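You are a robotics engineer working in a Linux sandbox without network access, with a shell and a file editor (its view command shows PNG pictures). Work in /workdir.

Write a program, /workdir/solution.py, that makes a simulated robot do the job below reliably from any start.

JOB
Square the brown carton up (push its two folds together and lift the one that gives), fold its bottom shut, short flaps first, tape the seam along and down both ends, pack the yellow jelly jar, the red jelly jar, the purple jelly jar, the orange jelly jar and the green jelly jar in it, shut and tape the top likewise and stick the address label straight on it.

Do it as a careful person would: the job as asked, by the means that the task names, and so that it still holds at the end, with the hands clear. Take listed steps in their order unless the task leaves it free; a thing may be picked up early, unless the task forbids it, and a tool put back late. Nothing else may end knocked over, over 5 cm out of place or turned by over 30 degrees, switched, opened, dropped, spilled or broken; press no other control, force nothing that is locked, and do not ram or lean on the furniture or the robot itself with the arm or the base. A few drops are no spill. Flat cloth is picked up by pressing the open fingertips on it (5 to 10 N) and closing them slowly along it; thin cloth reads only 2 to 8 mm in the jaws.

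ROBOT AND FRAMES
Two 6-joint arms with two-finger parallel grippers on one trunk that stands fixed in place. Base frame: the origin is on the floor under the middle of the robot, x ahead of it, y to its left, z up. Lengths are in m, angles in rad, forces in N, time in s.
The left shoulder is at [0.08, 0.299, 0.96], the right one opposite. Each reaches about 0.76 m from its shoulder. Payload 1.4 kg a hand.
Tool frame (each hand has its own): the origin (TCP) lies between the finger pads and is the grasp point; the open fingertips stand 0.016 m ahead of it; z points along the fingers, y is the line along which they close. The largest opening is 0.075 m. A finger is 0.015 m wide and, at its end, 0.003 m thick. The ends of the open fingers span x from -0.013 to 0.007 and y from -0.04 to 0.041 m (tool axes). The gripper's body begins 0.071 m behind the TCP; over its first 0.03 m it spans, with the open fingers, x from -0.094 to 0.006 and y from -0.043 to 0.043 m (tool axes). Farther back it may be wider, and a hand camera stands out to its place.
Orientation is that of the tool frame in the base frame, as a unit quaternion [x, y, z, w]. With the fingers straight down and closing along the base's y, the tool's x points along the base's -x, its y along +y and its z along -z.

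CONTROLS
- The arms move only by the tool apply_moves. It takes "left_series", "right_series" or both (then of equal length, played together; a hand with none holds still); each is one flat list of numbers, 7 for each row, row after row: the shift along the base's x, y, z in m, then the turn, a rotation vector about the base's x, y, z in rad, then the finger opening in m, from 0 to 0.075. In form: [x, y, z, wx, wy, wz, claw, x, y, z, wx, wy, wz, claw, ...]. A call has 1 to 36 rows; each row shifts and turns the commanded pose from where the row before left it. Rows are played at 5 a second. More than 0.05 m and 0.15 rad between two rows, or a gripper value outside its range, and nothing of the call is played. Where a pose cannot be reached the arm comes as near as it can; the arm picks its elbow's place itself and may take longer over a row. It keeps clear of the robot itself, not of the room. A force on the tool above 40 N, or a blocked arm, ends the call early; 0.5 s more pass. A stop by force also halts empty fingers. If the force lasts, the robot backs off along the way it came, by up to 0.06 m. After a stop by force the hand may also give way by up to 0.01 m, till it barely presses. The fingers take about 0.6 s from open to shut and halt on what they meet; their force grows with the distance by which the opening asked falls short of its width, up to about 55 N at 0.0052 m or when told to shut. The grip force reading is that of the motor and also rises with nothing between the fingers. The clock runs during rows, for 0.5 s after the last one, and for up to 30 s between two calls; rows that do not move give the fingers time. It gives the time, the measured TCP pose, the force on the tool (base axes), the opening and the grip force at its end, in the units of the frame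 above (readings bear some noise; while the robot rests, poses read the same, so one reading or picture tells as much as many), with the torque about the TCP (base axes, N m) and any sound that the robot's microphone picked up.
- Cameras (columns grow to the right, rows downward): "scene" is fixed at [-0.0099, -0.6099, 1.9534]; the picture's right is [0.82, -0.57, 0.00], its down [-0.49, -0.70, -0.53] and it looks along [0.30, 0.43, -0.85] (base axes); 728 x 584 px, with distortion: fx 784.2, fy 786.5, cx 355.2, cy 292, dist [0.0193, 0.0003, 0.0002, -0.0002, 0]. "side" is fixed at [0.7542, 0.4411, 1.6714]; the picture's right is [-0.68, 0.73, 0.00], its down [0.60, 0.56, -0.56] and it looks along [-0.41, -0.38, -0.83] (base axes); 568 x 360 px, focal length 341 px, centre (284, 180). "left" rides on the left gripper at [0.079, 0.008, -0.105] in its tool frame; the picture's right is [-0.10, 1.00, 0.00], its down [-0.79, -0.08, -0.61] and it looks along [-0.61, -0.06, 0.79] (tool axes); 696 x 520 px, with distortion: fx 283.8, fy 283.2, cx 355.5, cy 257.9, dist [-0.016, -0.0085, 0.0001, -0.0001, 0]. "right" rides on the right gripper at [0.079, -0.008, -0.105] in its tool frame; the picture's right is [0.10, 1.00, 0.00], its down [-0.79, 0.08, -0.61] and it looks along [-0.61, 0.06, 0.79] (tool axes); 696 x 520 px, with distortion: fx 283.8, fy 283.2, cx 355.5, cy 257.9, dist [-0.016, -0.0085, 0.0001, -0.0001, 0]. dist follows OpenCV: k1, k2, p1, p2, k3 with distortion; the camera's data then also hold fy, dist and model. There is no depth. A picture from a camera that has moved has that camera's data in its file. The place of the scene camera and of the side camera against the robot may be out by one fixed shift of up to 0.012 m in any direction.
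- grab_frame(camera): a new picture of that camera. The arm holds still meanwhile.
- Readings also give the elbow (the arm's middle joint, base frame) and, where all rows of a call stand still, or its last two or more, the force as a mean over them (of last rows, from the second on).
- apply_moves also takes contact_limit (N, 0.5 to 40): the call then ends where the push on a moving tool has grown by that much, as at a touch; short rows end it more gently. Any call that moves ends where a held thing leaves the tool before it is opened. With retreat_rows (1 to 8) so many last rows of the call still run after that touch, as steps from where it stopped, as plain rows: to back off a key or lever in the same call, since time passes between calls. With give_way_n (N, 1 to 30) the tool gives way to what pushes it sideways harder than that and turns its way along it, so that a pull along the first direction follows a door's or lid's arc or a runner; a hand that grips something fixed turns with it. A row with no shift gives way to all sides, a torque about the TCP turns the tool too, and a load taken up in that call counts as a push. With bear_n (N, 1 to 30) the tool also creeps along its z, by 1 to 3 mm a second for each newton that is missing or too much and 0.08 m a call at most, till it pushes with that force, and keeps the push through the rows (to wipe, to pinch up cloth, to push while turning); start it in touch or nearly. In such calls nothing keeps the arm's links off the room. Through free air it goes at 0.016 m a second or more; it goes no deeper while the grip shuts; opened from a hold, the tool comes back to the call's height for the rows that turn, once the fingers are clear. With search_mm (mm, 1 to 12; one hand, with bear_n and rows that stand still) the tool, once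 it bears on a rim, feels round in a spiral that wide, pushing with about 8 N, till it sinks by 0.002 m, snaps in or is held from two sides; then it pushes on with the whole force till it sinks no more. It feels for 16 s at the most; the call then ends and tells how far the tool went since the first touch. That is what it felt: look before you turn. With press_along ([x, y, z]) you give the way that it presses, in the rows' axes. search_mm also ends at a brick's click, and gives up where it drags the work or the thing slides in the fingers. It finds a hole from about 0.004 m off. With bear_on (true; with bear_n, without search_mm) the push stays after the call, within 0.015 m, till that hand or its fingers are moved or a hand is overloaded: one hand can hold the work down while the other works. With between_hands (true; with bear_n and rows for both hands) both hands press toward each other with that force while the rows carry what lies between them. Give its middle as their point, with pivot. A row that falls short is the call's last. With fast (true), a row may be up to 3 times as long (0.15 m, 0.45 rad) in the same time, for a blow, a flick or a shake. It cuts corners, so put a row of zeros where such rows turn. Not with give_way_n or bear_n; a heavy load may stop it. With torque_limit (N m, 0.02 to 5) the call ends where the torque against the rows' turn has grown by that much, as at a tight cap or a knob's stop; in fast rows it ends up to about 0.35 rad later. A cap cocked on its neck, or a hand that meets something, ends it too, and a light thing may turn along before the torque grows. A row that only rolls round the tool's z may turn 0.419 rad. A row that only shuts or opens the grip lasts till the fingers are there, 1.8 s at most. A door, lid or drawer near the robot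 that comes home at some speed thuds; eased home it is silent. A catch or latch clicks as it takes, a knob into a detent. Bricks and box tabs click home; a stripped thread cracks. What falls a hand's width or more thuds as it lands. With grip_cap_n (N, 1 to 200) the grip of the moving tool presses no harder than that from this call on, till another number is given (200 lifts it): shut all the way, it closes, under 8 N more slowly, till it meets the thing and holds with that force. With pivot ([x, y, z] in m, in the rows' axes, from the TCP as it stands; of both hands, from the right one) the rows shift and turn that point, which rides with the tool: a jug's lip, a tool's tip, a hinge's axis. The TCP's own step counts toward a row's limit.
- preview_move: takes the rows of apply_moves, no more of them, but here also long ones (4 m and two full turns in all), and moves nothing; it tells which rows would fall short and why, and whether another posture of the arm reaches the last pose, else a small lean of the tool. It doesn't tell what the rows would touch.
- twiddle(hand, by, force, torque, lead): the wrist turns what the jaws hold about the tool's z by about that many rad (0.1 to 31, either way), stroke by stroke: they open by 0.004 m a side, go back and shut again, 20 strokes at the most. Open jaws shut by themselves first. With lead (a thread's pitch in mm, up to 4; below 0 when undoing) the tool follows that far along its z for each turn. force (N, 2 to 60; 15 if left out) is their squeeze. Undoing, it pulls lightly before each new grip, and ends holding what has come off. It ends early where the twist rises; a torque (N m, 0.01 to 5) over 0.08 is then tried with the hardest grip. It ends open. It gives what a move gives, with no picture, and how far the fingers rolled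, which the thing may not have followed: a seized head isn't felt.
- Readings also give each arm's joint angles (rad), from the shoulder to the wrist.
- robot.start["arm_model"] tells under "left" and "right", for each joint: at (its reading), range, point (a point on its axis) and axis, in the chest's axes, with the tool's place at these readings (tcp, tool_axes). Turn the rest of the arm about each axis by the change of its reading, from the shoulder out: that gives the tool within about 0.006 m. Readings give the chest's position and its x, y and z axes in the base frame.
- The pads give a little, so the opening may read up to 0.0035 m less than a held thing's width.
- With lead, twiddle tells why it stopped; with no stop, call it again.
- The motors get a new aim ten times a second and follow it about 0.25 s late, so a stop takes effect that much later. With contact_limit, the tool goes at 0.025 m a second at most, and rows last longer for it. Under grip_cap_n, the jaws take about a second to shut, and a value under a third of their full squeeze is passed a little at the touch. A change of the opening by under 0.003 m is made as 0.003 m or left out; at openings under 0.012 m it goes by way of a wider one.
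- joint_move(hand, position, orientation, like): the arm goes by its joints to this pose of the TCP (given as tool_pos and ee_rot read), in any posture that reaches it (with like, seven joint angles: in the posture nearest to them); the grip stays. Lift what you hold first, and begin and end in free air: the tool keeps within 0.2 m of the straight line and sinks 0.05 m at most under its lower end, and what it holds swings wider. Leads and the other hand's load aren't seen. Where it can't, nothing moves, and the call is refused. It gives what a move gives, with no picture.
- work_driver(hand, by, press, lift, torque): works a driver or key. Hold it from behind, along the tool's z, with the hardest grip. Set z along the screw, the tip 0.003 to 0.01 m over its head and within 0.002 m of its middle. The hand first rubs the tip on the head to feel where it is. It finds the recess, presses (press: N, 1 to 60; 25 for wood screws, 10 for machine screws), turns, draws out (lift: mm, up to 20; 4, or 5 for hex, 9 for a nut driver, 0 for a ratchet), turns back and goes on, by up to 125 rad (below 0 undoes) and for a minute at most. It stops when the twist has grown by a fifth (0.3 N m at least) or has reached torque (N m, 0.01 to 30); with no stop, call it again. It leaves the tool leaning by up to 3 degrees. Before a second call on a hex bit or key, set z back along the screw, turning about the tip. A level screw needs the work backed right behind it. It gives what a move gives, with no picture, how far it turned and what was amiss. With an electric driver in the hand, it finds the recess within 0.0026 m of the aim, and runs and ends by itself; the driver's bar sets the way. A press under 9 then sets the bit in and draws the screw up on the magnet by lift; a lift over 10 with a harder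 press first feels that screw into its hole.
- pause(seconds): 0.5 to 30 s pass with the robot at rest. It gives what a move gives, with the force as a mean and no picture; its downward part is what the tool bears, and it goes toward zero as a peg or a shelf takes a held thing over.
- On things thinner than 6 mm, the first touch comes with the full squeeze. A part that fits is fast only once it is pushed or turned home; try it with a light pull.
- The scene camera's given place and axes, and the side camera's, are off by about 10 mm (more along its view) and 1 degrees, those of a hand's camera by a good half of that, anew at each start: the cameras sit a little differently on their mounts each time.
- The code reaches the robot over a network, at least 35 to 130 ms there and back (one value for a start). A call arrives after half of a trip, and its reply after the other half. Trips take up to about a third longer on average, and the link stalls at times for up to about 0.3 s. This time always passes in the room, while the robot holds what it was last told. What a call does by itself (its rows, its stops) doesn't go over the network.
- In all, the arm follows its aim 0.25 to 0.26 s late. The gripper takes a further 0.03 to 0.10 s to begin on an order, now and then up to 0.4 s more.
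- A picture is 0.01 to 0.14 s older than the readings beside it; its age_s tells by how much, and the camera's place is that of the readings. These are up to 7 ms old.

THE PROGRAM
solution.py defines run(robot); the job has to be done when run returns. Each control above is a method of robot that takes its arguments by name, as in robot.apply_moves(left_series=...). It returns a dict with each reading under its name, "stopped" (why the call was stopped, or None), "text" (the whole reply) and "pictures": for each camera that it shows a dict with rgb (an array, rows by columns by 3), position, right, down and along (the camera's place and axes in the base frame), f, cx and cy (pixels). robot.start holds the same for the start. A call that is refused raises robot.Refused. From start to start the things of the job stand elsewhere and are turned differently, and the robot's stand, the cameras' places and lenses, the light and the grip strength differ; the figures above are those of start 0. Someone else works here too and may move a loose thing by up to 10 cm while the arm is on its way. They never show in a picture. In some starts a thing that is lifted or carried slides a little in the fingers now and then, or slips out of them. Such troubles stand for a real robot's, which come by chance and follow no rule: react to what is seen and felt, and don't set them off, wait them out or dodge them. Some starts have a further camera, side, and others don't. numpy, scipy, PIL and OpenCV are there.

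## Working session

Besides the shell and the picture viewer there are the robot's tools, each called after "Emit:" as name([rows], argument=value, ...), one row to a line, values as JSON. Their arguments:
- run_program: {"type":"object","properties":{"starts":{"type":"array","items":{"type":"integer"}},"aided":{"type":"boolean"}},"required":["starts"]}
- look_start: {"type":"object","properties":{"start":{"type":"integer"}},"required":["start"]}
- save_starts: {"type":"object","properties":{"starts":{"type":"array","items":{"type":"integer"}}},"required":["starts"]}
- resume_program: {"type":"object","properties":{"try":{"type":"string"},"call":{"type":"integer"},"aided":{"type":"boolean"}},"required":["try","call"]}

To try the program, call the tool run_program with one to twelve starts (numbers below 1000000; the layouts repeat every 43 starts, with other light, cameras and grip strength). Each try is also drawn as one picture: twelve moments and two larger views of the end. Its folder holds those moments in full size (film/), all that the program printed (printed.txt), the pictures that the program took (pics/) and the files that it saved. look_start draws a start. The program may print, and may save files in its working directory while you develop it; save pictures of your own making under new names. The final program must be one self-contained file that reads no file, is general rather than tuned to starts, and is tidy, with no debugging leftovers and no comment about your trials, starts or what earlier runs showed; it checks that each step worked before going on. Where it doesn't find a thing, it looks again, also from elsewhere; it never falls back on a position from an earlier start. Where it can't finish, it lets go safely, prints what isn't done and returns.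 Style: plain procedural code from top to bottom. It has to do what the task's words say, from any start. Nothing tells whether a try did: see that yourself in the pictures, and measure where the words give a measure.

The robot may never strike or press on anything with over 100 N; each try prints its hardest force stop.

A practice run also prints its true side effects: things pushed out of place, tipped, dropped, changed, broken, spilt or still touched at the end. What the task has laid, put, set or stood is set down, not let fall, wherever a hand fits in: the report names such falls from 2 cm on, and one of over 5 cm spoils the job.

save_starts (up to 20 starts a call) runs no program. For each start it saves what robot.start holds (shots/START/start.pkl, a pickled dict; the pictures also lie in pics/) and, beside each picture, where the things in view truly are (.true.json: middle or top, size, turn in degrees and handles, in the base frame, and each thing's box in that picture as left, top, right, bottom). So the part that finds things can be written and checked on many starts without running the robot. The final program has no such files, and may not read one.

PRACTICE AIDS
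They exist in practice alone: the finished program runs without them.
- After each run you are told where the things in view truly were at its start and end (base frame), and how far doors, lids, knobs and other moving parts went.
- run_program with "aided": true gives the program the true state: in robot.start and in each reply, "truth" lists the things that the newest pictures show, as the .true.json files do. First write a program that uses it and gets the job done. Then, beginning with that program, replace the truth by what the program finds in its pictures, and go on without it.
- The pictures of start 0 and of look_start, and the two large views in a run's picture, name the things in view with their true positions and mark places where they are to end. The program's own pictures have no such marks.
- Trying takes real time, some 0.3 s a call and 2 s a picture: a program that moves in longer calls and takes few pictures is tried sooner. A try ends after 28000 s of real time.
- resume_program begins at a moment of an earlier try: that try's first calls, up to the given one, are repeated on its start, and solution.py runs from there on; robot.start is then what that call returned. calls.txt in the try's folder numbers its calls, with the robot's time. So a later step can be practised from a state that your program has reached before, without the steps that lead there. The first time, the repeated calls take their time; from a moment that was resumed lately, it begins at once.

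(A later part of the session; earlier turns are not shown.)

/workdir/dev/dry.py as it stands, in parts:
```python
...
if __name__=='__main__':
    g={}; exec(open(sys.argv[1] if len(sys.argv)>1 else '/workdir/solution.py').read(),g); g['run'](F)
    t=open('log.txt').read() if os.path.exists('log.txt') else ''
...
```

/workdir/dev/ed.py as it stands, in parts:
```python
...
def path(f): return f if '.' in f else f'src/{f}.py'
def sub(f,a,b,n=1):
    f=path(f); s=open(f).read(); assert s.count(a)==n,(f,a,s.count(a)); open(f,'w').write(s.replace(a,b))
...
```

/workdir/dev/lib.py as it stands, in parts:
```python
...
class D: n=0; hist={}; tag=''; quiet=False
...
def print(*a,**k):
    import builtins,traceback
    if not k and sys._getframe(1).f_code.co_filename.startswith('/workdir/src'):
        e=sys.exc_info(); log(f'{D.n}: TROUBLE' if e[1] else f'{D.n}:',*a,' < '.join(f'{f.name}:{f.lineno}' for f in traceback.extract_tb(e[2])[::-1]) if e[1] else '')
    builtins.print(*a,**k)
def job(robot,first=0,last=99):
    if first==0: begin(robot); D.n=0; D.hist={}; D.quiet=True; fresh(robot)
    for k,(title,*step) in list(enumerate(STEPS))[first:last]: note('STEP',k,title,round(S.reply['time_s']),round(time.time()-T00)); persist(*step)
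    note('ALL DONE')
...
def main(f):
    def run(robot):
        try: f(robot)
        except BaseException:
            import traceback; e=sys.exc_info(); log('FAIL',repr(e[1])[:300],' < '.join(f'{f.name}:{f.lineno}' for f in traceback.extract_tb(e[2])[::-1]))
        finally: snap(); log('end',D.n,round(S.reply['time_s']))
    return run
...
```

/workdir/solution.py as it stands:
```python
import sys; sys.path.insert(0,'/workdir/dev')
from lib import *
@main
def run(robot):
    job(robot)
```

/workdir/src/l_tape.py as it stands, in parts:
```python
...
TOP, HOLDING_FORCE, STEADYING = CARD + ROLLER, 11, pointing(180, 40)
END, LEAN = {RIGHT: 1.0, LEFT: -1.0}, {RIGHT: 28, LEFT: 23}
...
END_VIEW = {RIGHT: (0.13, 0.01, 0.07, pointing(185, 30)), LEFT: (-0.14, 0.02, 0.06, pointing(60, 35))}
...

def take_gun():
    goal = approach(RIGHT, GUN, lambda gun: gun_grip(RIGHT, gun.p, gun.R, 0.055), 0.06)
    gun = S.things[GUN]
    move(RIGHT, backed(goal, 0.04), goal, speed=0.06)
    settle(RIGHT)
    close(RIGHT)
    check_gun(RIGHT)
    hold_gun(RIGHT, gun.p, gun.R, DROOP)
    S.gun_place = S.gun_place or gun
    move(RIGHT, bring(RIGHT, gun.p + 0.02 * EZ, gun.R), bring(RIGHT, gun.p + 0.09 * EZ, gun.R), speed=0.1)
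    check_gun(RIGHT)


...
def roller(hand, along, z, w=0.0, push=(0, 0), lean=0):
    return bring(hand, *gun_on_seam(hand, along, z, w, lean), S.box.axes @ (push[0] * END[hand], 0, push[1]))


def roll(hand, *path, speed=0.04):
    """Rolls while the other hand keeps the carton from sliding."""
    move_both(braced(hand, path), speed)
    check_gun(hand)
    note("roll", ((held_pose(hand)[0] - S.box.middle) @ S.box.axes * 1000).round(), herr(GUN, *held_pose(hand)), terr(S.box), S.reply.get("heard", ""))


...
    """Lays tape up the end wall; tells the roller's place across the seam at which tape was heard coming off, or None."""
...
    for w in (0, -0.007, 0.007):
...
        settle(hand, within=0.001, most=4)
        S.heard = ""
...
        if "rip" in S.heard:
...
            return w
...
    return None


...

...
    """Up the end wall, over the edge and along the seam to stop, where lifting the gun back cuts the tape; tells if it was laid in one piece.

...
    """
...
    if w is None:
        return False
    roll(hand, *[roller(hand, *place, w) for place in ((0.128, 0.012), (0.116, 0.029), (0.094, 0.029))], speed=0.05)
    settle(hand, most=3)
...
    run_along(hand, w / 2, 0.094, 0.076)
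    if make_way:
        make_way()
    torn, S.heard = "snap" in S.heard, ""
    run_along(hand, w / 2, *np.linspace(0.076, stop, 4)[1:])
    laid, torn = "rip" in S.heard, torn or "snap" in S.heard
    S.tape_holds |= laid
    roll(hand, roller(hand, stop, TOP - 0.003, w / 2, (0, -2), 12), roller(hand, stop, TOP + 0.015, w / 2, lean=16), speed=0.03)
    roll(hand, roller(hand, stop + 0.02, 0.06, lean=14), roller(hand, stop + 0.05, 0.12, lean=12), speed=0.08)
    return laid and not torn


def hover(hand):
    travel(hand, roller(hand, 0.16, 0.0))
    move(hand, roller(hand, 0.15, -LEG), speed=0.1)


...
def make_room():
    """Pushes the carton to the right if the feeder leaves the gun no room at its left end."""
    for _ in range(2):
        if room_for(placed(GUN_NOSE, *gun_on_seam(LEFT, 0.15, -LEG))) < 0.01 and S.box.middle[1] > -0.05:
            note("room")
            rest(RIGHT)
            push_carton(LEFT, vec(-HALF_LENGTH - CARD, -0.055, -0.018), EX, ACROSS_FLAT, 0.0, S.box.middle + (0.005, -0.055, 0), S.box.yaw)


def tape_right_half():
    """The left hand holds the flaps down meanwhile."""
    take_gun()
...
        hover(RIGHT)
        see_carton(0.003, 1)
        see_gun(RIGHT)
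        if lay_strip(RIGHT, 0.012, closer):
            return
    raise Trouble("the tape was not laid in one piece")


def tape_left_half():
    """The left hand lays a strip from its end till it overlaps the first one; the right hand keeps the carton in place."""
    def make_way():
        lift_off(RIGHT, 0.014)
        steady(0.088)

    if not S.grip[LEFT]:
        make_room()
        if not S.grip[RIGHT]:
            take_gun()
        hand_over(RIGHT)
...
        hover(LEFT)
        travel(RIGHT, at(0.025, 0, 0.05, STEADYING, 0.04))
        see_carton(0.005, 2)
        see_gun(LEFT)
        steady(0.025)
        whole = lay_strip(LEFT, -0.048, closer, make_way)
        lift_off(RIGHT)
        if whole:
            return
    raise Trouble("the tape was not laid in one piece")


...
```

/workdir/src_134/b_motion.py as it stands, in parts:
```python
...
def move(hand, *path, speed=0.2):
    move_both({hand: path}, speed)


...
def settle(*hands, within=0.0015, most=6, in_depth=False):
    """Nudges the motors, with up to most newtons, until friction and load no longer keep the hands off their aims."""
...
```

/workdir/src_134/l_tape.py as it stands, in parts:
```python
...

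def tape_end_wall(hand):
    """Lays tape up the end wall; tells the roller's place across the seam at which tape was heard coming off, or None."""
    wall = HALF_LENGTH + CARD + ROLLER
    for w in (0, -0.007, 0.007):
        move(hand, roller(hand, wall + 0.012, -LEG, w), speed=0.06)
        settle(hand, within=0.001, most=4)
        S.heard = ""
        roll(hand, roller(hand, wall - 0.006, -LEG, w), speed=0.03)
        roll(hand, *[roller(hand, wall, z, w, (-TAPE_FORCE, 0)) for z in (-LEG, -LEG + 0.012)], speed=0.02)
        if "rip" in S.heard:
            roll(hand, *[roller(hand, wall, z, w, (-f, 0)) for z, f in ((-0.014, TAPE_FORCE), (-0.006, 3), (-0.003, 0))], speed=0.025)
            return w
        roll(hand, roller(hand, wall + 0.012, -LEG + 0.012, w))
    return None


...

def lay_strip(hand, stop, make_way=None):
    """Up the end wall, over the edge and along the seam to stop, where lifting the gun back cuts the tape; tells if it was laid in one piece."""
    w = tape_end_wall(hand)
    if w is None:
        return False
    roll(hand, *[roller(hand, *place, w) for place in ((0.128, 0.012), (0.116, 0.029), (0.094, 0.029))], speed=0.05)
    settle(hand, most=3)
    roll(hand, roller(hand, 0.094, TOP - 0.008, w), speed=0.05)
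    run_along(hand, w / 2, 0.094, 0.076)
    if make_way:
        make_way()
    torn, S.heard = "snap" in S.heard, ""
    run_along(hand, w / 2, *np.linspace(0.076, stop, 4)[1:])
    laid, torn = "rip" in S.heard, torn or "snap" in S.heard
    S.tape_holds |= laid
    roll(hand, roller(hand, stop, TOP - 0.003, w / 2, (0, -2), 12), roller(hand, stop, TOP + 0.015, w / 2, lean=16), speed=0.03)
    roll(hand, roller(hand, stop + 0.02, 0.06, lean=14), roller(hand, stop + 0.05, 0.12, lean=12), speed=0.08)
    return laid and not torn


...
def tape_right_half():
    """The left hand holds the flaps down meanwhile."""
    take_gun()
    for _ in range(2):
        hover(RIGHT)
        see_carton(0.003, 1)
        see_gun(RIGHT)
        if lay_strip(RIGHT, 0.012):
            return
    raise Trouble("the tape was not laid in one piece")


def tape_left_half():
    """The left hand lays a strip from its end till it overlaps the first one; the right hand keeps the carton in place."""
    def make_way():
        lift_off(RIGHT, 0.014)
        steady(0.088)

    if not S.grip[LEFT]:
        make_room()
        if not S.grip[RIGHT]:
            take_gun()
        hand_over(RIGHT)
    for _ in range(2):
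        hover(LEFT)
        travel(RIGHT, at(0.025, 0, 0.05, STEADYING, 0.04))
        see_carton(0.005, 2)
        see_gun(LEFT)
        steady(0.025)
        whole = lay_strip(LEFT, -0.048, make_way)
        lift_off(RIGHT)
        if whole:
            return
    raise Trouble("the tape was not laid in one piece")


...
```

```bash
cd /workdir && cat dev/ed.py && python3 - <<'EOF'
import sys; sys.path.insert(0,'dev')
from ed import *
sub('l_tape','END, LEAN = {RIGHT: 1.0, LEFT: -1.0}, {RIGHT: 28, LEFT: 23}','END, LEAN = {RIGHT: 1.0, LEFT: -1.0}, {RIGHT: 28, LEFT: 23}\nSINK, CREEP = {RIGHT: 0.005, LEFT: 0.0}, {RIGHT: 0.007, LEFT: 0.0}')
sub('l_tape','''def tape_end_wall(hand):
    """Lays tape up the end wall; tells the roller's place across the seam at which tape was heard coming off, or None."""
    wall = HALF_LENGTH + CARD + ROLLER
    for w in (0, -0.007, 0.007):
        move(hand, roller(hand, wall + 0.012, -LEG, w), speed=0.06)
        settle(hand, within=0.001, most=4)
        S.heard = ""
        roll(hand, roller(hand, wall - 0.006, -LEG, w), speed=0.03)
        roll(hand, *[roller(hand, wall, z, w, (-TAPE_FORCE, 0)) for z in (-LEG, -LEG + 0.012)], speed=0.02)
        if "rip" in S.heard:
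            roll(hand, *[roller(hand, wall, z, w, (-f, 0)) for z, f in ((-0.014, TAPE_FORCE), (-0.006, 3), (-0.003, 0))], speed=0.025)
            return w
        roll(hand, roller(hand, wall + 0.012, -LEG + 0.012, w))
    return None
''','''def tape_end_wall(hand, higher):
    """Lays tape up the end wall; tells the roller's place across the seam at which tape was heard coming off, or None."""
    wall, foot = HALF_LENGTH + CARD + ROLLER, SINK[hand] - LEG
    for w in (0, -0.007, 0.007):
        move(hand, roller(hand, wall + 0.012, foot, w), speed=0.06)
        settle(hand, within=0.001, most=4)
        S.heard = ""
        roll(hand, roller(hand, wall - 0.006, foot, w), speed=0.03)
        roll(hand, *[roller(hand, wall, z, w, (-TAPE_FORCE, 0)) for z in (foot, foot + 0.012)], speed=0.02)
        if "rip" in S.heard:
            S.heard, brim = "", SINK[hand] + higher
            roll(hand, *[roller(hand, wall, brim - z, w, (-f, 0)) for z, f in ((0.014, TAPE_FORCE), (0.006, 3), (0.003, 0))], speed=0.025)
            return w
        roll(hand, roller(hand, wall + 0.012, foot + 0.012, w))
    return None
''')
sub('l_tape','''def lay_strip(hand, stop, make_way=None):
    """Up the end wall, over the edge and along the seam to stop, where lifting the gun back cuts the tape; tells if it was laid in one piece."""
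    w = tape_end_wall(hand)
''','''def lay_strip(hand, stop, closer, make_way=None):
    """Up the end wall, over the edge and along the seam to stop, where lifting the gun back cuts the tape; tells if it was laid in one piece.

    The tape tears if the roller skips too much round the edge, so it can be told to press closer to it.
    """
    w = tape_end_wall(hand, closer)
''')
sub('l_tape','''    roll(hand, roller(hand, 0.094, TOP - 0.008, w), speed=0.05)
''','''    roll(hand, roller(hand, 0.094 + CREEP[hand] + closer, TOP - 0.008, w), speed=0.05)
''')
sub('l_tape','''    take_gun()
    for _ in range(2):
        hover(RIGHT)''','''    take_gun()
    for closer in (0, 0.004):
        hover(RIGHT)''')
sub('l_tape','lay_strip(RIGHT, 0.012)','lay_strip(RIGHT, 0.012, closer)')
sub('l_tape','''    for _ in range(2):
        hover(LEFT)''','''    for closer in (0, 0.003):
        hover(LEFT)''')
sub('l_tape','lay_strip(LEFT, -0.048, make_way)','lay_strip(LEFT, -0.048, closer, make_way)')
sub('l_tape','SINK, CREEP = {','# How far the roller sinks as it meets the wall, and creeps inward as it comes down on the seam.\nSINK, CREEP = {')
EOF
grep -n "STEP\|TROUBLE\|^#" runs/134_start130/log.txt | cut -c1-260; sed -n '/STEP 8/,$p' runs/134_start130/log.txt | cut -c1-200 | head -40
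```

```text
import os; os.chdir('/workdir')
def path(f): return f if '.' in f else f'src/{f}.py'
def sub(f,a,b,n=1):
    f=path(f); s=open(f).read(); assert s.count(a)==n,(f,a,s.count(a)); open(f,'w').write(s.replace(a,b))
def swap(f,first,nxt,new):
    "replace from `first` up to (not including) `nxt` (None: end of file)"
    f=path(f); s=open(f).read(); i=s.index(first); j=s.index(nxt,i+1) if nxt else len(s); open(f,'w').write(s[:i]+new+s[j:])
2:0: STEP 0 finding the things 0 0
5:40: STEP 1 squaring the carton up 65 175
35:144: STEP 2 shutting and taping the bottom 229 344
95:393: STEP 3 turning the carton over 607 869
103:429: STEP 4 packing the yellow jar 673 941
108:#443 apply_moves stopped in row 5 (left hand): the held thing left the tool; the commanded pose is now the measured one
109:#443 [689] take_jar L[0.466 0.406 0.88 ] e[0 0 0] r0 F[-1 0 -1] o0 g42 STOP stopped in row 5 (left hand): the held thing left the tool; the commanded pose i
110:443: TROUBLE pack jar: a move was stopped (stopped in row 5 (left hand): the held thing left the tool; the commanded pose is now the measured one) play:215 < play:61 < move_both:219 < move:227 < take_jar:50 < pack_jar:140 < persist:61
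119:483: STEP 5 packing the red jar 743 1006
133:536: STEP 6 packing the purple jar 818 1080
143:566: STEP 7 packing the orange jar 857 1121
151:591: STEP 8 packing the green jar 896 1157
154:#606 apply_moves stopped in row 17 (right hand): the held thing left the tool; the commanded pose is now the measured one
155:#606 [917] travel R[0.558 -0.148 1.091] e[0 0 0] r0 F[-1 0 0] o0 g42 STOP stopped in row 17 (right hand): the held thing left the tool; the commanded pose heard:thud
156:606: TROUBLE pack jar: a move was stopped (stopped in row 17 (right hand): the held thing left the tool; the commanded pose is now the measured one) play:215 < play:61 < move_both:219 < move:227 < travel:110 < carry_jar:55 < pack_jar:141 < persist:61
160:663: TROUBLE pack jar: the green jar is not to be seen seek:44 < see_thing:60 < approach:73 < take_jar:41 < pack_jar:140 < persist:61
163:713: TROUBLE pack jar: the green jar is not to be seen seek:44 < pack_jar:135 < persist:61
166:763: TROUBLE pack jar: the green jar is not to be seen seek:44 < pack_jar:135 < persist:61
169:813: TROUBLE pack jar: the green jar is not to be seen seek:44 < pack_jar:135 < persist:61
172:863: TROUBLE pack jar: the green jar is not to be seen seek:44 < pack_jar:135 < persist:61
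175:913: TROUBLE pack jar: the green jar is not to be seen seek:44 < pack_jar:135 < persist:61
591: STEP 8 packing the green jar 896 1157
595: green 0.97 0.77
595: thing green [1 0 0]
#606 apply_moves stopped in row 17 (right hand): the held thing left the tool; the commanded pose is now the measured one
#606 [917] travel R[0.558 -0.148 1.091] e[0 0 0] r0 F[-1 0 0] o0 g42 STOP stopped in row 17 (right hand): the held thing left the tool; the commanded pose heard:thud
606: TROUBLE pack jar: a move was stopped (stopped in row 17 (right hand): the held thing left the tool; the commanded pose is now the measured one) play:215 < play:61 < move_both:219 < move:227 < tra
619: see 0.61 (0.421,0.022) t-0 y-119 s91 [-1 3 0 1] | err[0 1 2] y-0.3 s0 t90 rb90 rw89
623: green 0.17 0.3
663: green 0.31 0.2
663: TROUBLE pack jar: the green jar is not to be seen seek:44 < see_thing:60 < approach:73 < take_jar:41 < pack_jar:140 < persist:61
673: see 0.61 (0.421,0.022) t0 y-119 s91 [ 0 3 -2 1] | err[0 1 2] y-0.4 s0 t90 lb90 rw89
713: green 0.32 0.36
713: TROUBLE pack jar: the green jar is not to be seen seek:44 < pack_jar:135 < persist:61
723: see 0.62 (0.421,0.022) t0 y-118 s91 [0 3 0 1] | err[1 1 2] y-0.1 s0 t90 rb90 rw89
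763: green 0.3 0.23
763: TROUBLE pack jar: the green jar is not to be seen seek:44 < pack_jar:135 < persist:61
773: see 0.63 (0.421,0.022) t-0 y-118 s91 [-1 3 1 1] | err[0 1 2] y-0.1 s-0 t90 rb90 rw89
813: green 0.36 0.33
813: TROUBLE pack jar: the green jar is not to be seen seek:44 < pack_jar:135 < persist:61
823: see 0.63 (0.421,0.022) t-0 y-118 s91 [ 0 3 -1 1] | err[0 1 2] y-0.1 s-0 t90 rb90 rw89
863: green 0.36 0.36
863: TROUBLE pack jar: the green jar is not to be seen seek:44 < pack_jar:135 < persist:61
873: see 0.62 (0.421,0.022) t-0 y-119 s91 [0 3 0 1] | err[0 1 2] y-0.4 s0 t90 rb90 rw89
913: green 0.31 0.25
913: TROUBLE pack jar: the green jar is not to be seen seek:44 < pack_jar:135 < persist:61
FAIL Trouble('a step failed again and again') persist:65 < job:126 < run:5 < run:133
end 919 1318
```

```bash
cd /workdir && grep -H "left the\|slid\b.*fingers\|no hold" runs/12[3-9]*/log.txt runs/13*/log.txt | grep -v TROUBLE.*stopped | cut -c1-220 | head -40; grep -n "def travel" -A32 src/g_plan.py
```

```text
runs/123_start5/log.txt:#132 [254] travel R[0.424 -0.191 1.048] e[0 0 0] r0 F[1 0 1] o0 g40 STOP stopped in row 8 (right hand): the held thing left the tool; the commanded pose
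runs/123_start5/log.txt:#283 [502] take_gun R[0.521 -0.263 0.87 ] e[0 0 0] r0 F[0 0 0] o0 g37 STOP stopped in row 6 (right hand): the held thing left the tool; the commanded pose
runs/124_start3/log.txt:#180 [342] back_off R[0.399 -0.107 1.013] e[0 0 0] r0 F[0 0 -3] o18 g0 STOP stopped in row 5 (right hand): the held thing left the tool; the commanded pose
runs/124_start35/log.txt:#597 [1032] take_gun R[0.523 -0.502 0.88 ] e[0 0 0] r0 F[1 0 0] o0 g42 STOP stopped in row 5 (right hand): the held thing left the tool; the commanded pose
runs/124_start5/log.txt:#338 [638] back_off R[0.374 -0.104 0.992] e[0 0 0] r0 F[-1 0 -2] o30 g0 STOP stopped in row 4 (right hand): the held thing left the tool; the commanded pose
runs/124_start8/log.txt:#314 [601] back_off R[0.377 -0.107 0.986] e[0 0 0] r0 F[0 0 -3] o31 g0 STOP stopped in row 3 (right hand): the held thing left the tool; the commanded pose
runs/129_start56/log.txt:#561 apply_moves stopped in row 5 (right hand): the held thing left the tool; the commanded pose is now the measured one
runs/129_start56/log.txt:#561 [839] take_jar R[0.474 -0.543 0.864] e[0 0 0] r0 F[-2 1 0] o0 g44 STOP stopped in row 5 (right hand): the held thing left the tool; the commanded pose
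runs/129_start61/log.txt:494: TROUBLE pack jar: the left hand has no hold of the jar check_jar:31 < take_jar:47 < pack_jar:140 < persist:59
runs/129_start65/log.txt:467: TROUBLE pack jar: the left hand has no hold of the jar check_jar:31 < take_jar:47 < pack_jar:140 < persist:59
runs/129_start65/log.txt:#526 apply_moves stopped in row 5 (left hand): the held thing left the tool; the commanded pose is now the measured one
runs/129_start65/log.txt:#526 [786] take_jar L[0.365 0.313 0.893] e[0 0 0] r0 F[1 0 0] o0 g40 STOP stopped in row 5 (left hand): the held thing left the tool; the commanded pose i
runs/129_start70/log.txt:49: TROUBLE square carton: the left hand has no hold of the jar check_jar:31 < take_jar:47 < park_jar:108 < clear_the_way:125 < square_carton:70 < persist:59
runs/129_start71/log.txt:#406 apply_moves stopped in row 5 (right hand): the held thing left the tool; the commanded pose is now the measured one
runs/129_start71/log.txt:#406 [621] take_jar R[0.665 -0.008 0.891] e[0 0 0] r0 F[-1 -1 -2] o0 g43 STOP stopped in row 5 (right hand): the held thing left the tool; the commanded pose
runs/133_start124/log.txt:#387 apply_moves stopped in row 5 (left hand): the held thing left the tool; the commanded pose is now the measured one
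runs/133_start124/log.txt:#387 [612] take_jar L[0.434 0.344 0.896] e[0 0 0] r0 F[0 0 -1] o0 g30 STOP stopped in row 5 (left hand): the held thing left the tool; the commanded pose i
runs/133_start87/log.txt:65: TROUBLE square carton: the left hand has no hold of the jar check_jar:31 < take_jar:47 < park_jar:108 < clear_the_way:125 < square_carton:72 < persist:61
runs/134_start130/log.txt:#443 apply_moves stopped in row 5 (left hand): the held thing left the tool; the commanded pose is now the measured one
runs/134_start130/log.txt:#443 [689] take_jar L[0.466 0.406 0.88 ] e[0 0 0] r0 F[-1 0 -1] o0 g42 STOP stopped in row 5 (left hand): the held thing left the tool; the commanded pose i
runs/134_start130/log.txt:#606 apply_moves stopped in row 17 (right hand): the held thing left the tool; the commanded pose is now the measured one
runs/134_start130/log.txt:#606 [917] travel R[0.558 -0.148 1.091] e[0 0 0] r0 F[-1 0 0] o0 g42 STOP stopped in row 17 (right hand): the held thing left the tool; the commanded pose heard:thud
runs/134_start137/log.txt:440: TROUBLE pack jar: the left hand has no hold of the jar check_jar:31 < take_jar:47 < pack_jar:140 < persist:61
runs/134_start138/log.txt:#541 apply_moves stopped in row 5 (right hand): the held thing left the tool; the commanded pose is now the measured one
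runs/134_start138/log.txt:#541 [837] travel R[0.553 -0.422 0.994] e[0 0 0] r0 F[0 0 0] o0 g45 STOP stopped in row 5 (right hand): the held thing left the tool; the commanded pose heard:thud
runs/134_start152/log.txt:#717 apply_moves stopped in row 5 (right hand): the held thing left the tool; the commanded pose is now the measured one
runs/134_start152/log.txt:#717 [1114] take_gun R[0.475 -0.275 0.865] e[0 0 0] r0 F[0 1 0] o0 g38 STOP stopped in row 5 (right hand): the held thing left the tool; the commanded pose
```

```bash
cd /workdir && cat dev/sol.sh build.py && cat > dev/solo.sh <<'EOF'
#!/bin/bash
# single-file version with the logging harness
cd /workdir
{ cat src/*.py; echo; echo; grep -v '^for _f in sorted' dev/lib.py; printf '\n@main\ndef run(robot):\n    job(robot)\n'; } > solution.py
python3 - <<'P'
s=open('/workdir/solution.py').read().replace("if not k and sys._getframe(1).f_code.co_filename.startswith('/workdir/src'):","if not k:")
open('/workdir/solution.py','w').write(s)
P
EOF
chmod +x dev/solo.sh; dev/sol.sh "job(robot)"; time python3 dev/dry.py 2>&1 | tail -5; (time OFF=1 python3 dev/allq.py 1 12 2>&1 | grep -c .; ) 2>&1 | tail -5
```

```text
#!/bin/bash
# sol.sh 'body lines' : writes a dev solution.py
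{ echo "import sys; sys.path.insert(0,'/workdir/dev')"; echo "from lib import *"; echo "@main"; echo "def run(robot):"; echo "$1" | sed 's/^/    /'; } > /workdir/solution.py
import glob,re,ast
s=''.join(open(f).read() for f in sorted(glob.glob('/workdir/src/*.py')))
s=''.join(l for l in s.splitlines(True) if not l.lstrip().startswith('note('))
ast.parse(s); assert not re.search(r'\b(note|truth|tsum|herr|terr)\(',s)
open('/workdir/solution.py','w').write(s); print(len(s.splitlines()),'lines; longest',max(map(len,s.splitlines())))
t=ast.parse(s); names=[n.id for n in ast.walk(t) if isinstance(n,ast.Name) and isinstance(n.ctx,ast.Load)]
defs=[n.name for n in t.body if isinstance(n,ast.FunctionDef)]+[x.id for n in t.body if isinstance(n,ast.Assign) for tg in n.targets for x in ast.walk(tg) if isinstance(x,ast.Name)]
print('unused',[d for d in defs if d not in names],'twice',{d for d in defs if defs.count(d)>1})
end 0 909
travel.l[r0.04 ] travel.r[r0.04 ] together.l[r0.11 ] together.r[r0.04 R-0 ] stand_up.r[r0.10 ] fold.r[r0.04 ] close.l[O-17 B-15] turn_far_flap.r[r0.04 ] let_go_of_flap.r[r0.11 ] let_go_of_flap.l[r0.10 ] close.r[r0.12 O-17 B-15] roll.r[O-5 ] roll.l[O-5 ] lift_off.l[r0.14 ] hand_over.r[O-17 ] hand_over.l[O-17 ] set_down.r[B-14] take_jar.l[r0.13 ] pack_jar.l[r0.04 ] set_down.l[B-14] take_jar.r[r0.04 ] pack_jar.r[r0.04 ] take_label.l[B-3]
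2

real	0m3.938s
user	0m4.045s
sys	0m0.064s
real	0m28.820s
user	0m28.367s
sys	0m0.950s
```

```bash
cd /workdir && cp -r src src_135 && rm -rf runs/133_*/my && dev/solo.sh && python3 -c "import ast;ast.parse(open('solution.py').read())" && python3 dev/dry.py 2>&1 | tail -2 | cut -c1-200; df -h /workdir | tail -1
```

```text
end 995 1183

/dev/vda        252G  3.6G   78G   5% /
```

Emit:
run_program(starts=[141,140,136,173,186,187,188,189,192,193,194,196], aided=true)

```text
start 141: the program ran to its end; ended at 1307 s after 895 calls; force stops 0; side effects: none; picture: runs/135_start141/film.png
truly, at the start (base frame, m): brown carton middle [0.43, 0.078, 0.742], turned -85.0 degrees; jelly jar middle [0.421, 0.277, 0.772], turned 39.0 degrees; brown carton inside top [0.385, 0.073, 0.818], turned -85.0 degrees; jelly jar middle [0.329, 0.382, 0.772], turned 164.0 degrees; jelly jar middle [0.443, 0.386, 0.772], turned 77.0 degrees; jelly jar middle [0.521, -0.428, 0.772], turned 117.0 degrees; jelly jar middle [0.368, -0.501, 0.772], turned 4.0 degrees; address label middle [0.579, 0.319, 0.815], turned -110.0 degrees; red tape gun middle [0.464, -0.248, 0.769], turned 6.0 degrees; parcel twine middle [0.61, -0.49, 0.778], turned -90.0 degrees; brown carton right bottom flap middle [0.363, -0.115, 0.744], turned to -0.0 degrees (shut 90.0, open 0.0); brown carton back bottom flap middle [0.356, -0.08, 0.751], turned to 0.0 degrees (shut 90.0, open 0.0); gift tag box middle [0.57, 0.535, 0.755], turned -82.0 degrees; brown carton right wall middle [0.447, -0.107, 0.744], turned to 2.0 degrees (shut 90.0, open 0.0); brown carton back wall middle [0.444, -0.071, 0.751], turned to 178.0 degrees (shut 90.0, open 0.0)
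truly, at the end (base frame, m): brown carton middle [0.514, -0.104, 0.792], turned -163.0 degrees; jelly jar middle [0.558, 0.008, 0.78], turned 153.0 degrees; brown carton inside top [0.491, -0.03, 0.748], turned -163.0 degrees; jelly jar middle [0.467, -0.09, 0.78], turned 160.0 degrees; jelly jar middle [0.541, -0.058, 0.779], turned 147.0 degrees; address label middle [0.482, -0.005, 0.846], turned -72.0 degrees; brown carton right top flap middle [0.418, -0.052, 0.839], turned to 89.9 degrees (shut 90.0, open 0.0); red tape gun middle [0.463, -0.247, 0.769], turned 6.0 degrees; brown carton right wall middle [0.382, -0.064, 0.792], turned to 88.3 degrees (shut 90.0, open 0.0); brown carton front top flap middle [0.503, -0.067, 0.843], turned to 90.0 degrees (shut 90.0, open 0.0); brown carton back top flap middle [0.475, 0.005, 0.843], turned to 90.2 degrees (shut 90.0, open 0.0); brown carton back wall middle [0.464, 0.042, 0.792], turned to 91.7 degrees (shut 90.0, open 0.0); brown carton front bottom flap middle [0.503, -0.067, 0.742], turned to 90.0 degrees (shut 90.0, open 0.0); label feeder middle [0.603, 0.31, 0.777], turned -110.0 degrees; brown carton left top flap middle [0.56, -0.01, 0.839], turned to 89.9 degrees (shut 90.0, open 0.0); brown carton back bottom flap middle [0.475, 0.005, 0.742], turned to 90.0 degrees (shut 90.0, open 0.0)
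truly, parts that move: brown carton right bottom flap turns from 90 (shut) to 0 (open) degrees: -0 at the start, -1.5 to 105.4 on the way, 89.7 at the end; brown carton back bottom flap turns from 90 (shut) to 0 (open) degrees: 0 at the start, -12.8 to 90.3 on the way, 90 at the end; brown carton right wall turns from 90 (shut) to 0 (open) degrees: 2 at the start, 2 to 91 on the way, 88.3 at the end; brown carton back wall turns from 90 (shut) to 0 (open) degrees: 178 at the start, 70.5 to 178 on the way, 91.7 at the end; brown carton left bottom flap turns from 90 (shut) to 0 (open) degrees: 0 at the start, 0 to 100.4 on the way, 89.7 at the end; brown carton left wall turns from 90 (shut) to 0 (open) degrees: 2 at the start, 2 to 109.5 on the way, 88.3 at the end; brown carton left top flap turns from 90 (shut) to 0 (open) degrees: 0 at the start, -1.3 to 102.2 on the way, 89.9 at the end; brown carton front bottom flap turns from 90 (shut) to 0 (open) degrees: 0 at the start, -10.3 to 90.3 on the way, 90 at the end

start 140: the program ran to its end; ended at 1340 s after 883 calls; force stops 0; side effects: none; picture: runs/135_start140/film.png
truly, at the start (base frame, m): brown carton middle [0.451, -0.089, 0.742], turned -65.0 degrees; jelly jar middle [0.49, 0.249, 0.772], turned 179.0 degrees; brown carton inside top [0.411, -0.108, 0.819], turned -65.0 degrees; jelly jar middle [0.51, 0.164, 0.772], turned 16.0 degrees; jelly jar middle [0.524, 0.399, 0.772], turned -92.0 degrees; jelly jar middle [0.424, -0.572, 0.772], turned 8.0 degrees; jelly jar middle [0.514, -0.588, 0.772], turned -95.0 degrees; address label middle [0.639, 0.22, 0.815], turned -62.0 degrees; brown carton right bottom flap middle [0.452, -0.293, 0.744], turned to -0.0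 degrees (shut 90.0, open 0.0); brown carton back bottom flap middle [0.433, -0.262, 0.751], turned to 0.1 degrees (shut 90.0, open 0.0); gift tag box middle [0.62, 0.435, 0.755], turned -82.0 degrees; red tape gun middle [0.573, -0.367, 0.769], turned -6.0 degrees; brown carton back wall middle [0.514, -0.225, 0.751], turned to 178.0 degrees (shut 90.0, open 0.0); brown carton front bottom flap middle [0.371, -0.126, 0.742], turned to 0.0 degrees (shut 90.0, open 0.0)
truly, at the end (base frame, m): brown carton middle [0.534, -0.131, 0.792], turned -158.0 degrees; jelly jar middle [0.566, -0.02, 0.78], turned 104.0 degrees; brown carton inside top [0.506, -0.06, 0.748], turned -158.0 degrees; jelly jar middle [0.5, -0.047, 0.776], turned 58.0 degrees; jelly jar middle [0.493, -0.11, 0.779], turned -153.0 degrees; jelly jar middle [0.557, -0.087, 0.779], turned -58.0 degrees; address label middle [0.493, -0.037, 0.846], turned -68.0 degrees; brown carton right top flap middle [0.435, -0.087, 0.839], turned to 89.9 degrees (shut 90.0, open 0.0); brown carton right wall middle [0.4, -0.102, 0.792], turned to 88.3 degrees (shut 90.0, open 0.0); brown carton front top flap middle [0.52, -0.095, 0.843], turned to 89.9 degrees (shut 90.0, open 0.0); brown carton back top flap middle [0.487, -0.025, 0.843], turned to 90.2 degrees (shut 90.0, open 0.0); brown carton back wall middle [0.473, 0.01, 0.792], turned to 91.7 degrees (shut 90.0, open 0.0); red tape gun middle [0.557, -0.375, 0.769], turned -22.0 degrees; brown carton front bottom flap middle [0.52, -0.095, 0.742], turned to 90.0 degrees (shut 90.0, open 0.0); brown carton left top flap middle [0.572, -0.034, 0.839], turned to 89.9 degrees (shut 90.0, open 0.0); brown carton back bottom flap middle [0.487, -0.025, 0.742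], turned to 90.0 degrees (shut 90.0, open 0.0)
truly, parts that move: brown carton right bottom flap turns from 90 (shut) to 0 (open) degrees: -0 at the start, -1.5 to 99.1 on the way, 89.7 at the end; brown carton back bottom flap turns from 90 (shut) to 0 (open) degrees: 0.1 at the start, -12.6 to 90.3 on the way, 90 at the end; brown carton back wall turns from 90 (shut) to 0 (open) degrees: 178 at the start, 69 to 178 on the way, 91.7 at the end; brown carton front bottom flap turns from 90 (shut) to 0 (open) degrees: 0 at the start, -8 to 90.3 on the way, 90 at the end; brown carton left bottom flap turns from 90 (shut) to 0 (open) degrees: 0 at the start, -0.1 to 102.6 on the way, 89.7 at the end; brown carton right top flap turns from 90 (shut) to 0 (open) degrees: -0 at the start, -0 to 108.6 on the way, 89.9 at the end; brown carton back top flap turns from 90 (shut) to 0 (open) degrees: 0 at the start, -6.6 to 90.3 on the way, 90.2 at the end; brown carton left wall turns from 90 (shut) to 0 (open) degrees: 2 at the start, 2 to 111 on the way, 88.3 at the end

start 136: the program ran to its end; ended at 1488 s after 965 calls; force stops 0; side effects: none; picture: runs/135_start136/film.png
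truly, at the start (base frame, m): brown carton middle [0.455, 0.071, 0.742], turned -74.0 degrees; jelly jar middle [0.406, 0.324, 0.772], turned -109.0 degrees; brown carton inside top [0.412, 0.059, 0.818], turned -74.0 degrees; jelly jar middle [0.512, 0.311, 0.772], turned -89.0 degrees; jelly jar middle [0.464, 0.475, 0.772], turned 110.0 degrees; jelly jar middle [0.479, -0.423, 0.772], turned 3.0 degrees; jelly jar middle [0.572, -0.377, 0.772], turned 57.0 degrees; address label middle [0.607, 0.332, 0.815], turned -79.0 degrees; brown carton back bottom flap middle [0.41, -0.098, 0.751], turned to 0.0 degrees (shut 90.0, open 0.0); brown carton front bottom flap middle [0.37, 0.047, 0.742], turned to 0.0 degrees (shut 90.0, open 0.0); brown carton left bottom flap middle [0.364, 0.081, 0.748], turned to 0.0 degrees (shut 90.0, open 0.0); brown carton back wall middle [0.496, -0.074, 0.751], turned to 178.0 degrees (shut 90.0, open 0.0); brown carton left wall middle [0.446, 0.104, 0.748], turned to 2.0 degrees (shut 90.0, open 0.0); brown carton back top flap middle [0.581, -0.049, 0.751], turned to 0.0 degrees (shut 90.0, open 0.0); brown carton front top flap middle [0.541, 0.095, 0.742], turned to 0.0 degrees (shut 90.0, open 0.0); brown carton left top flap middle [0.527, 0.128, 0.748], turned to 0.0 degrees (shut 90.0, open 0.0)
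truly, at the end (base frame, m): brown carton middle [0.513, -0.115, 0.792], turned -159.0 degrees; brown carton inside top [0.485, -0.043, 0.748], turned -159.0 degrees; jelly jar middle [0.407, -0.063, 0.78], turned 24.0 degrees; jelly jar middle [0.479, -0.031, 0.776], turned -74.0 degrees; jelly jar middle [0.537, -0.07, 0.779], turned 16.0 degrees; address label middle [0.472, -0.022, 0.845], turned -68.0 degrees; brown carton right top flap middle [0.414, -0.069, 0.839], turned to 89.9 degrees (shut 90.0, open 0.0); brown carton right wall middle [0.378, -0.084, 0.792], turned to 88.1 degrees (shut 90.0, open 0.0); brown carton front top flap middle [0.499, -0.079, 0.843], turned to 90.1 degrees (shut 90.0, open 0.0); brown carton back wall middle [0.453, 0.027, 0.792], turned to 91.9 degrees (shut 90.0, open 0.0); brown carton back top flap middle [0.467, -0.009, 0.843], turned to 90.2 degrees (shut 90.0, open 0.0); red tape gun middle [0.537, -0.241, 0.769], turned 2.0 degrees; brown carton front bottom flap middle [0.499, -0.079, 0.742], turned to 90.0 degrees (shut 90.0, open 0.0); brown carton left top flap middle [0.552, -0.019, 0.839], turned to 89.9 degrees (shut 90.0, open 0.0); label feeder middle [0.633, 0.337, 0.777], turned -79.0 degrees; brown carton back bottom flap middle [0.467, -0.009, 0.742], turned to 90.0 degrees (shut 90.0, open 0.0)
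truly, parts that move: brown carton back bottom flap turns from 90 (shut) to 0 (open) degrees: 0 at the start, -12 to 90.3 on the way, 90 at the end; brown carton front bottom flap turns from 90 (shut) to 0 (open) degrees: 0 at the start, -10.4 to 90.3 on the way, 90 at the end; brown carton left bottom flap turns from 90 (shut) to 0 (open) degrees: 0 at the start, 0 to 102.4 on the way, 89.7 at the end; brown carton back wall turns from 90 (shut) to 0 (open) degrees: 178 at the start, 69.6 to 178 on the way, 91.9 at the end; brown carton left wall turns from 90 (shut) to 0 (open) degrees: 2 at the start, 2 to 110.4 on the way, 88.1 at the end; brown carton back top flap turns from 90 (shut) to 0 (open) degrees: 0 at the start, -8.3 to 90.3 on the way, 90.2 at the end; brown carton front top flap turns from 90 (shut) to 0 (open) degrees: 0 at the start, -14.6 to 90.3 on the way, 90.1 at the end; brown carton left top flap turns from 90 (shut) to 0 (open) degrees: 0 at the start, -0.8 to 104.6 on the way, 89.9 at the end
pack jar: a move was stopped (stopped in row 6 (right hand): the held thing left the tool; the commanded pose is now the measured one)
pack jar: the green jar cannot be gripped

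start 173: the program ran to its end; ended at 1507 s after 1038 calls; force stops 0; side effects: none; picture: runs/135_start173/film.png
truly, at the start (base frame, m): brown carton middle [0.484, -0.119, 0.742], turned -62.0 degrees; jelly jar middle [0.536, 0.262, 0.772], turned -148.0 degrees; brown carton inside top [0.444, -0.14, 0.818], turned -62.0 degrees; jelly jar middle [0.624, 0.28, 0.772], turned -137.0 degrees; jelly jar middle [0.449, 0.091, 0.772], turned -89.0 degrees; jelly jar middle [0.407, -0.589, 0.772], turned -6.0 degrees; jelly jar middle [0.506, -0.574, 0.772], turned -143.0 degrees; address label middle [0.638, 0.14, 0.815], turned -79.0 degrees; brown carton back bottom flap middle [0.475, -0.293, 0.751], turned to 0.0 degrees (shut 90.0, open 0.0); gift tag box middle [0.62, 0.385, 0.755], turned -82.0 degrees; red tape gun middle [0.559, -0.433, 0.769], turned 10.0 degrees; brown carton front bottom flap middle [0.405, -0.161, 0.742], turned to 0.0 degrees (shut 90.0, open 0.0)
truly, at the end (base frame, m): brown carton middle [0.526, -0.158, 0.792], turned -165.0 degrees; jelly jar middle [0.575, -0.049, 0.78], turned 12.0 degrees; brown carton inside top [0.505, -0.084, 0.748], turned -165.0 degrees; jelly jar middle [0.427, -0.093, 0.78], turned -139.0 degrees; jelly jar middle [0.503, -0.069, 0.776], turned -118.0 degrees; jelly jar middle [0.477, -0.134, 0.78], turned 87.0 degrees; jelly jar middle [0.552, -0.115, 0.779], turned -106.0 degrees; address label middle [0.501, -0.058, 0.845], turned -75.0 degrees; brown carton right top flap middle [0.432, -0.103, 0.839], turned to 89.9 degrees (shut 90.0, open 0.0); brown carton right wall middle [0.396, -0.114, 0.792], turned to 88.5 degrees (shut 90.0, open 0.0); brown carton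 front top flap middle [0.516, -0.121, 0.843], turned to 90.0 degrees (shut 90.0, open 0.0); brown carton back top flap middle [0.492, -0.048, 0.843], turned to 90.2 degrees (shut 90.0, open 0.0); brown carton back wall middle [0.482, -0.011, 0.792], turned to 91.5 degrees (shut 90.0, open 0.0); brown carton left top flap middle [0.575, -0.066, 0.839], turned to 89.9 degrees (shut 90.0, open 0.0); red tape gun middle [0.554, -0.435, 0.769], turned 10.0 degrees; brown carton back bottom flap middle [0.492, -0.048, 0.742], turned to 90.0 degrees (shut 90.0, open 0.0)
truly, parts that move: brown carton back bottom flap turns from 90 (shut) to 0 (open) degrees: 0 at the start, -12.6 to 90.3 on the way, 90 at the end; brown carton front bottom flap turns from 90 (shut) to 0 (open) degrees: 0 at the start, -9 to 90.3 on the way, 90 at the end; brown carton left bottom flap turns from 90 (shut) to 0 (open) degrees: 0 at the start, 0 to 104.6 on the way, 89.7 at the end; brown carton back wall turns from 90 (shut) to 0 (open) degrees: 178 at the start, 69.3 to 178 on the way, 91.5 at the end; brown carton left wall turns from 90 (shut) to 0 (open) degrees: 2 at the start, 2 to 110.7 on the way, 88.5 at the end; brown carton right bottom flap turns from 90 (shut) to 0 (open) degrees: -0 at the start, -1 to 102.6 on the way, 89.7 at the end; brown carton back top flap turns from 90 (shut) to 0 (open) degrees: 0 at the start, -7.3 to 90.3 on the way, 90.2 at the end; brown carton left top flap turns from 90 (shut) to 0 (open) degrees: 0 at the start, -1.3 to 106.3 on the way, 89.9 at the end
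shut and tape: a move was stopped (stopped in row 6 (right hand): the held thing left the tool; the commanded pose is now the measured one)
pack jar: the left hand has no hold of the jar

start 186: the program ran to its end; ended at 1306 s after 880 calls; force stops 0; side effects: none; picture: runs/135_start186/film.png
truly, at the start (base frame, m): brown carton middle [0.492, 0.064, 0.742], turned -78.0 degrees; jelly jar middle [0.444, 0.255, 0.772], turned -175.0 degrees; brown carton inside top [0.448, 0.055, 0.818], turned -78.0 degrees; jelly jar middle [0.401, 0.466, 0.772], turned 165.0 degrees; jelly jar middle [0.576, 0.368, 0.772], turned 121.0 degrees; jelly jar middle [0.379, -0.471, 0.772], turned 8.0 degrees; jelly jar middle [0.518, -0.517, 0.772], turned -41.0 degrees; address label middle [0.618, 0.243, 0.815], turned -85.0 degrees; red tape gun middle [0.574, -0.3, 0.769], turned 8.0 degrees; brown carton right bottom flap middle [0.446, -0.134, 0.744], turned to -0.0 degrees (shut 90.0, open 0.0); brown carton back bottom flap middle [0.435, -0.101, 0.751], turned to 0.0 degrees (shut 90.0, open 0.0); parcel twine middle [0.66, -0.54, 0.778], turned -90.0 degrees
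truly, at the end (base frame, m): brown carton middle [0.519, -0.121, 0.792], turned -164.0 degrees; jelly jar middle [0.563, -0.012, 0.78], turned 70.0 degrees; brown carton inside top [0.498, -0.048, 0.748], turned -164.0 degrees; jelly jar middle [0.425, -0.053, 0.78], turned 156.0 degrees; jelly jar middle [0.491, -0.032, 0.776], turned -139.0 degrees; jelly jar middle [0.468, -0.098, 0.78], turned 138.0 degrees; jelly jar middle [0.547, -0.079, 0.779], turned 1.0 degrees; address label middle [0.488, -0.021, 0.845], turned -75.0 degrees; brown carton right top flap middle [0.425, -0.067, 0.839], turned to 89.9 degrees (shut 90.0, open 0.0); brown carton right wall middle [0.389, -0.078, 0.792], turned to 88.7 degrees (shut 90.0, open 0.0); brown carton front top flap middle [0.509, -0.085, 0.843], turned to 90.0 degrees (shut 90.0, open 0.0); brown carton back top flap middle [0.485, -0.011, 0.843], turned to 90.2 degrees (shut 90.0, open 0.0); brown carton back wall middle [0.474, 0.026, 0.792], turned to 91.3 degrees (shut 90.0, open 0.0); brown carton front bottom flap middle [0.509, -0.085, 0.742], turned to 90.0 degrees (shut 90.0, open 0.0); red tape gun middle [0.581, -0.301, 0.769], turned 8.0 degrees; brown carton left top flap middle [0.568, -0.029, 0.839], turned to 89.9 degrees (shut 90.0, open 0.0)
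truly, parts that move: brown carton right bottom flap turns from 90 (shut) to 0 (open) degrees: -0 at the start, -1.2 to 102.3 on the way, 89.7 at the end; brown carton back bottom flap turns from 90 (shut) to 0 (open) degrees: 0 at the start, -15.9 to 90.3 on the way, 90 at the end; brown carton left bottom flap turns from 90 (shut) to 0 (open) degrees: 0 at the start, 0 to 101.8 on the way, 89.7 at the end; brown carton left wall turns from 90 (shut) to 0 (open) degrees: 2 at the start, 2 to 108.3 on the way, 88.7 at the end; brown carton right wall turns from 90 (shut) to 0 (open) degrees: 2 at the start, 2 to 94.5 on the way, 88.7 at the end; brown carton front bottom flap turns from 90 (shut) to 0 (open) degrees: 0 at the start, -9.6 to 90.3 on the way, 90 at the end; brown carton back wall turns from 90 (shut) to 0 (open) degrees: 178 at the start, 71.7 to 178 on the way, 91.3 at the end; brown carton left top flap turns from 90 (shut) to 0 (open) degrees: 0 at the start, -0.9 to 104.3 on the way, 89.9 at the end
pack jar: a move was stopped (stopped in row 4 (right hand): the held thing left the tool; the commanded pose is now the measured one)

start 187: the program ran to its end; ended at 1394 s after 935 calls; force stops 0; side effects: none; picture: runs/135_start187/film.png
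truly, at the start (base frame, m): brown carton middle [0.434, 0.07, 0.742], turned -77.0 degrees; jelly jar middle [0.412, 0.297, 0.772], turned 63.0 degrees; brown carton inside top [0.391, 0.06, 0.818], turned -77.0 degrees; jelly jar middle [0.433, 0.383, 0.772], turned -144.0 degrees; jelly jar middle [0.624, 0.467, 0.772], turned 125.0 degrees; jelly jar middle [0.455, -0.353, 0.772], turned -101.0 degrees; jelly jar middle [0.402, -0.452, 0.772], turned -175.0 degrees; address label middle [0.617, 0.343, 0.815], turned -102.0 degrees; brown carton right bottom flap middle [0.394, -0.129, 0.744], turned to -0.0 degrees (shut 90.0, open 0.0); brown carton back bottom flap middle [0.382, -0.096, 0.751], turned to 0.0 degrees (shut 90.0, open 0.0); red tape gun middle [0.56, -0.233, 0.769], turned 2.0 degrees; parcel twine middle [0.66, -0.44, 0.778], turned -90.0 degrees; brown carton right wall middle [0.477, -0.11, 0.744], turned to 2.0 degrees (shut 90.0, open 0.0); brown carton back wall middle [0.468, -0.076, 0.751], turned to 178.0 degrees (shut 90.0, open 0.0)
truly, at the end (base frame, m): brown carton middle [0.519, -0.105, 0.792], turned -159.0 degrees; jelly jar middle [0.555, 0.007, 0.78], turned -115.0 degrees; jelly jar middle [0.485, -0.02, 0.776], turned 11.0 degrees; jelly jar middle [0.471, -0.087, 0.779], turned 8.0 degrees; jelly jar middle [0.543, -0.061, 0.779], turned -39.0 degrees; address label middle [0.478, -0.01, 0.845], turned -71.0 degrees; brown carton right top flap middle [0.42, -0.06, 0.839], turned to 89.9 degrees (shut 90.0, open 0.0); brown carton right wall middle [0.385, -0.074, 0.792], turned to 88.3 degrees (shut 90.0, open 0.0); brown carton front top flap middle [0.505, -0.07, 0.843], turned to 89.9 degrees (shut 90.0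, open 0.0); brown carton back wall middle [0.46, 0.037, 0.792], turned to 91.7 degrees (shut 90.0, open 0.0); brown carton back top flap middle [0.474, 0.001, 0.843], turned to 90.2 degrees (shut 90.0, open 0.0); red tape gun middle [0.559, -0.235, 0.769], turned 3.0 degrees; brown carton front bottom flap middle [0.505, -0.07, 0.742], turned to 90.0 degrees (shut 90.0, open 0.0); brown carton left top flap middle [0.559, -0.009, 0.839], turned to 89.9 degrees (shut 90.0, open 0.0); brown carton back bottom flap middle [0.474, 0.001, 0.742], turned to 90.0 degrees (shut 90.0, open 0.0); label feeder middle [0.642, 0.338, 0.777], turned -102.0 degrees
truly, parts that move: brown carton right bottom flap turns from 90 (shut) to 0 (open) degrees: -0 at the start, -1.6 to 104.4 on the way, 89.7 at the end; brown carton back bottom flap turns from 90 (shut) to 0 (open) degrees: 0 at the start, -12.6 to 90.3 on the way, 90 at the end; brown carton right wall turns from 90 (shut) to 0 (open) degrees: 2 at the start, 2 to 91.4 on the way, 88.3 at the end; brown carton back wall turns from 90 (shut) to 0 (open) degrees: 178 at the start, 71.3 to 178 on the way, 91.7 at the end; brown carton left bottom flap turns from 90 (shut) to 0 (open) degrees: 0 at the start, 0 to 95.6 on the way, 89.7 at the end; brown carton left wall turns from 90 (shut) to 0 (open) degrees: 2 at the start, 2 to 108.7 on the way, 88.3 at the end; brown carton left top flap turns from 90 (shut) to 0 (open) degrees: 0 at the start, -1.3 to 103.4 on the way, 89.9 at the end; brown carton front bottom flap turns from 90 (shut) to 0 (open) degrees: 0 at the start, -9.1 to 90.3 on the way, 90 at the end
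square carton: the left hand has no hold of the jar

start 188: the program ran to its end; ended at 1367 s after 882 calls; force stops 0; side effects: none; picture: runs/135_start188/film.png
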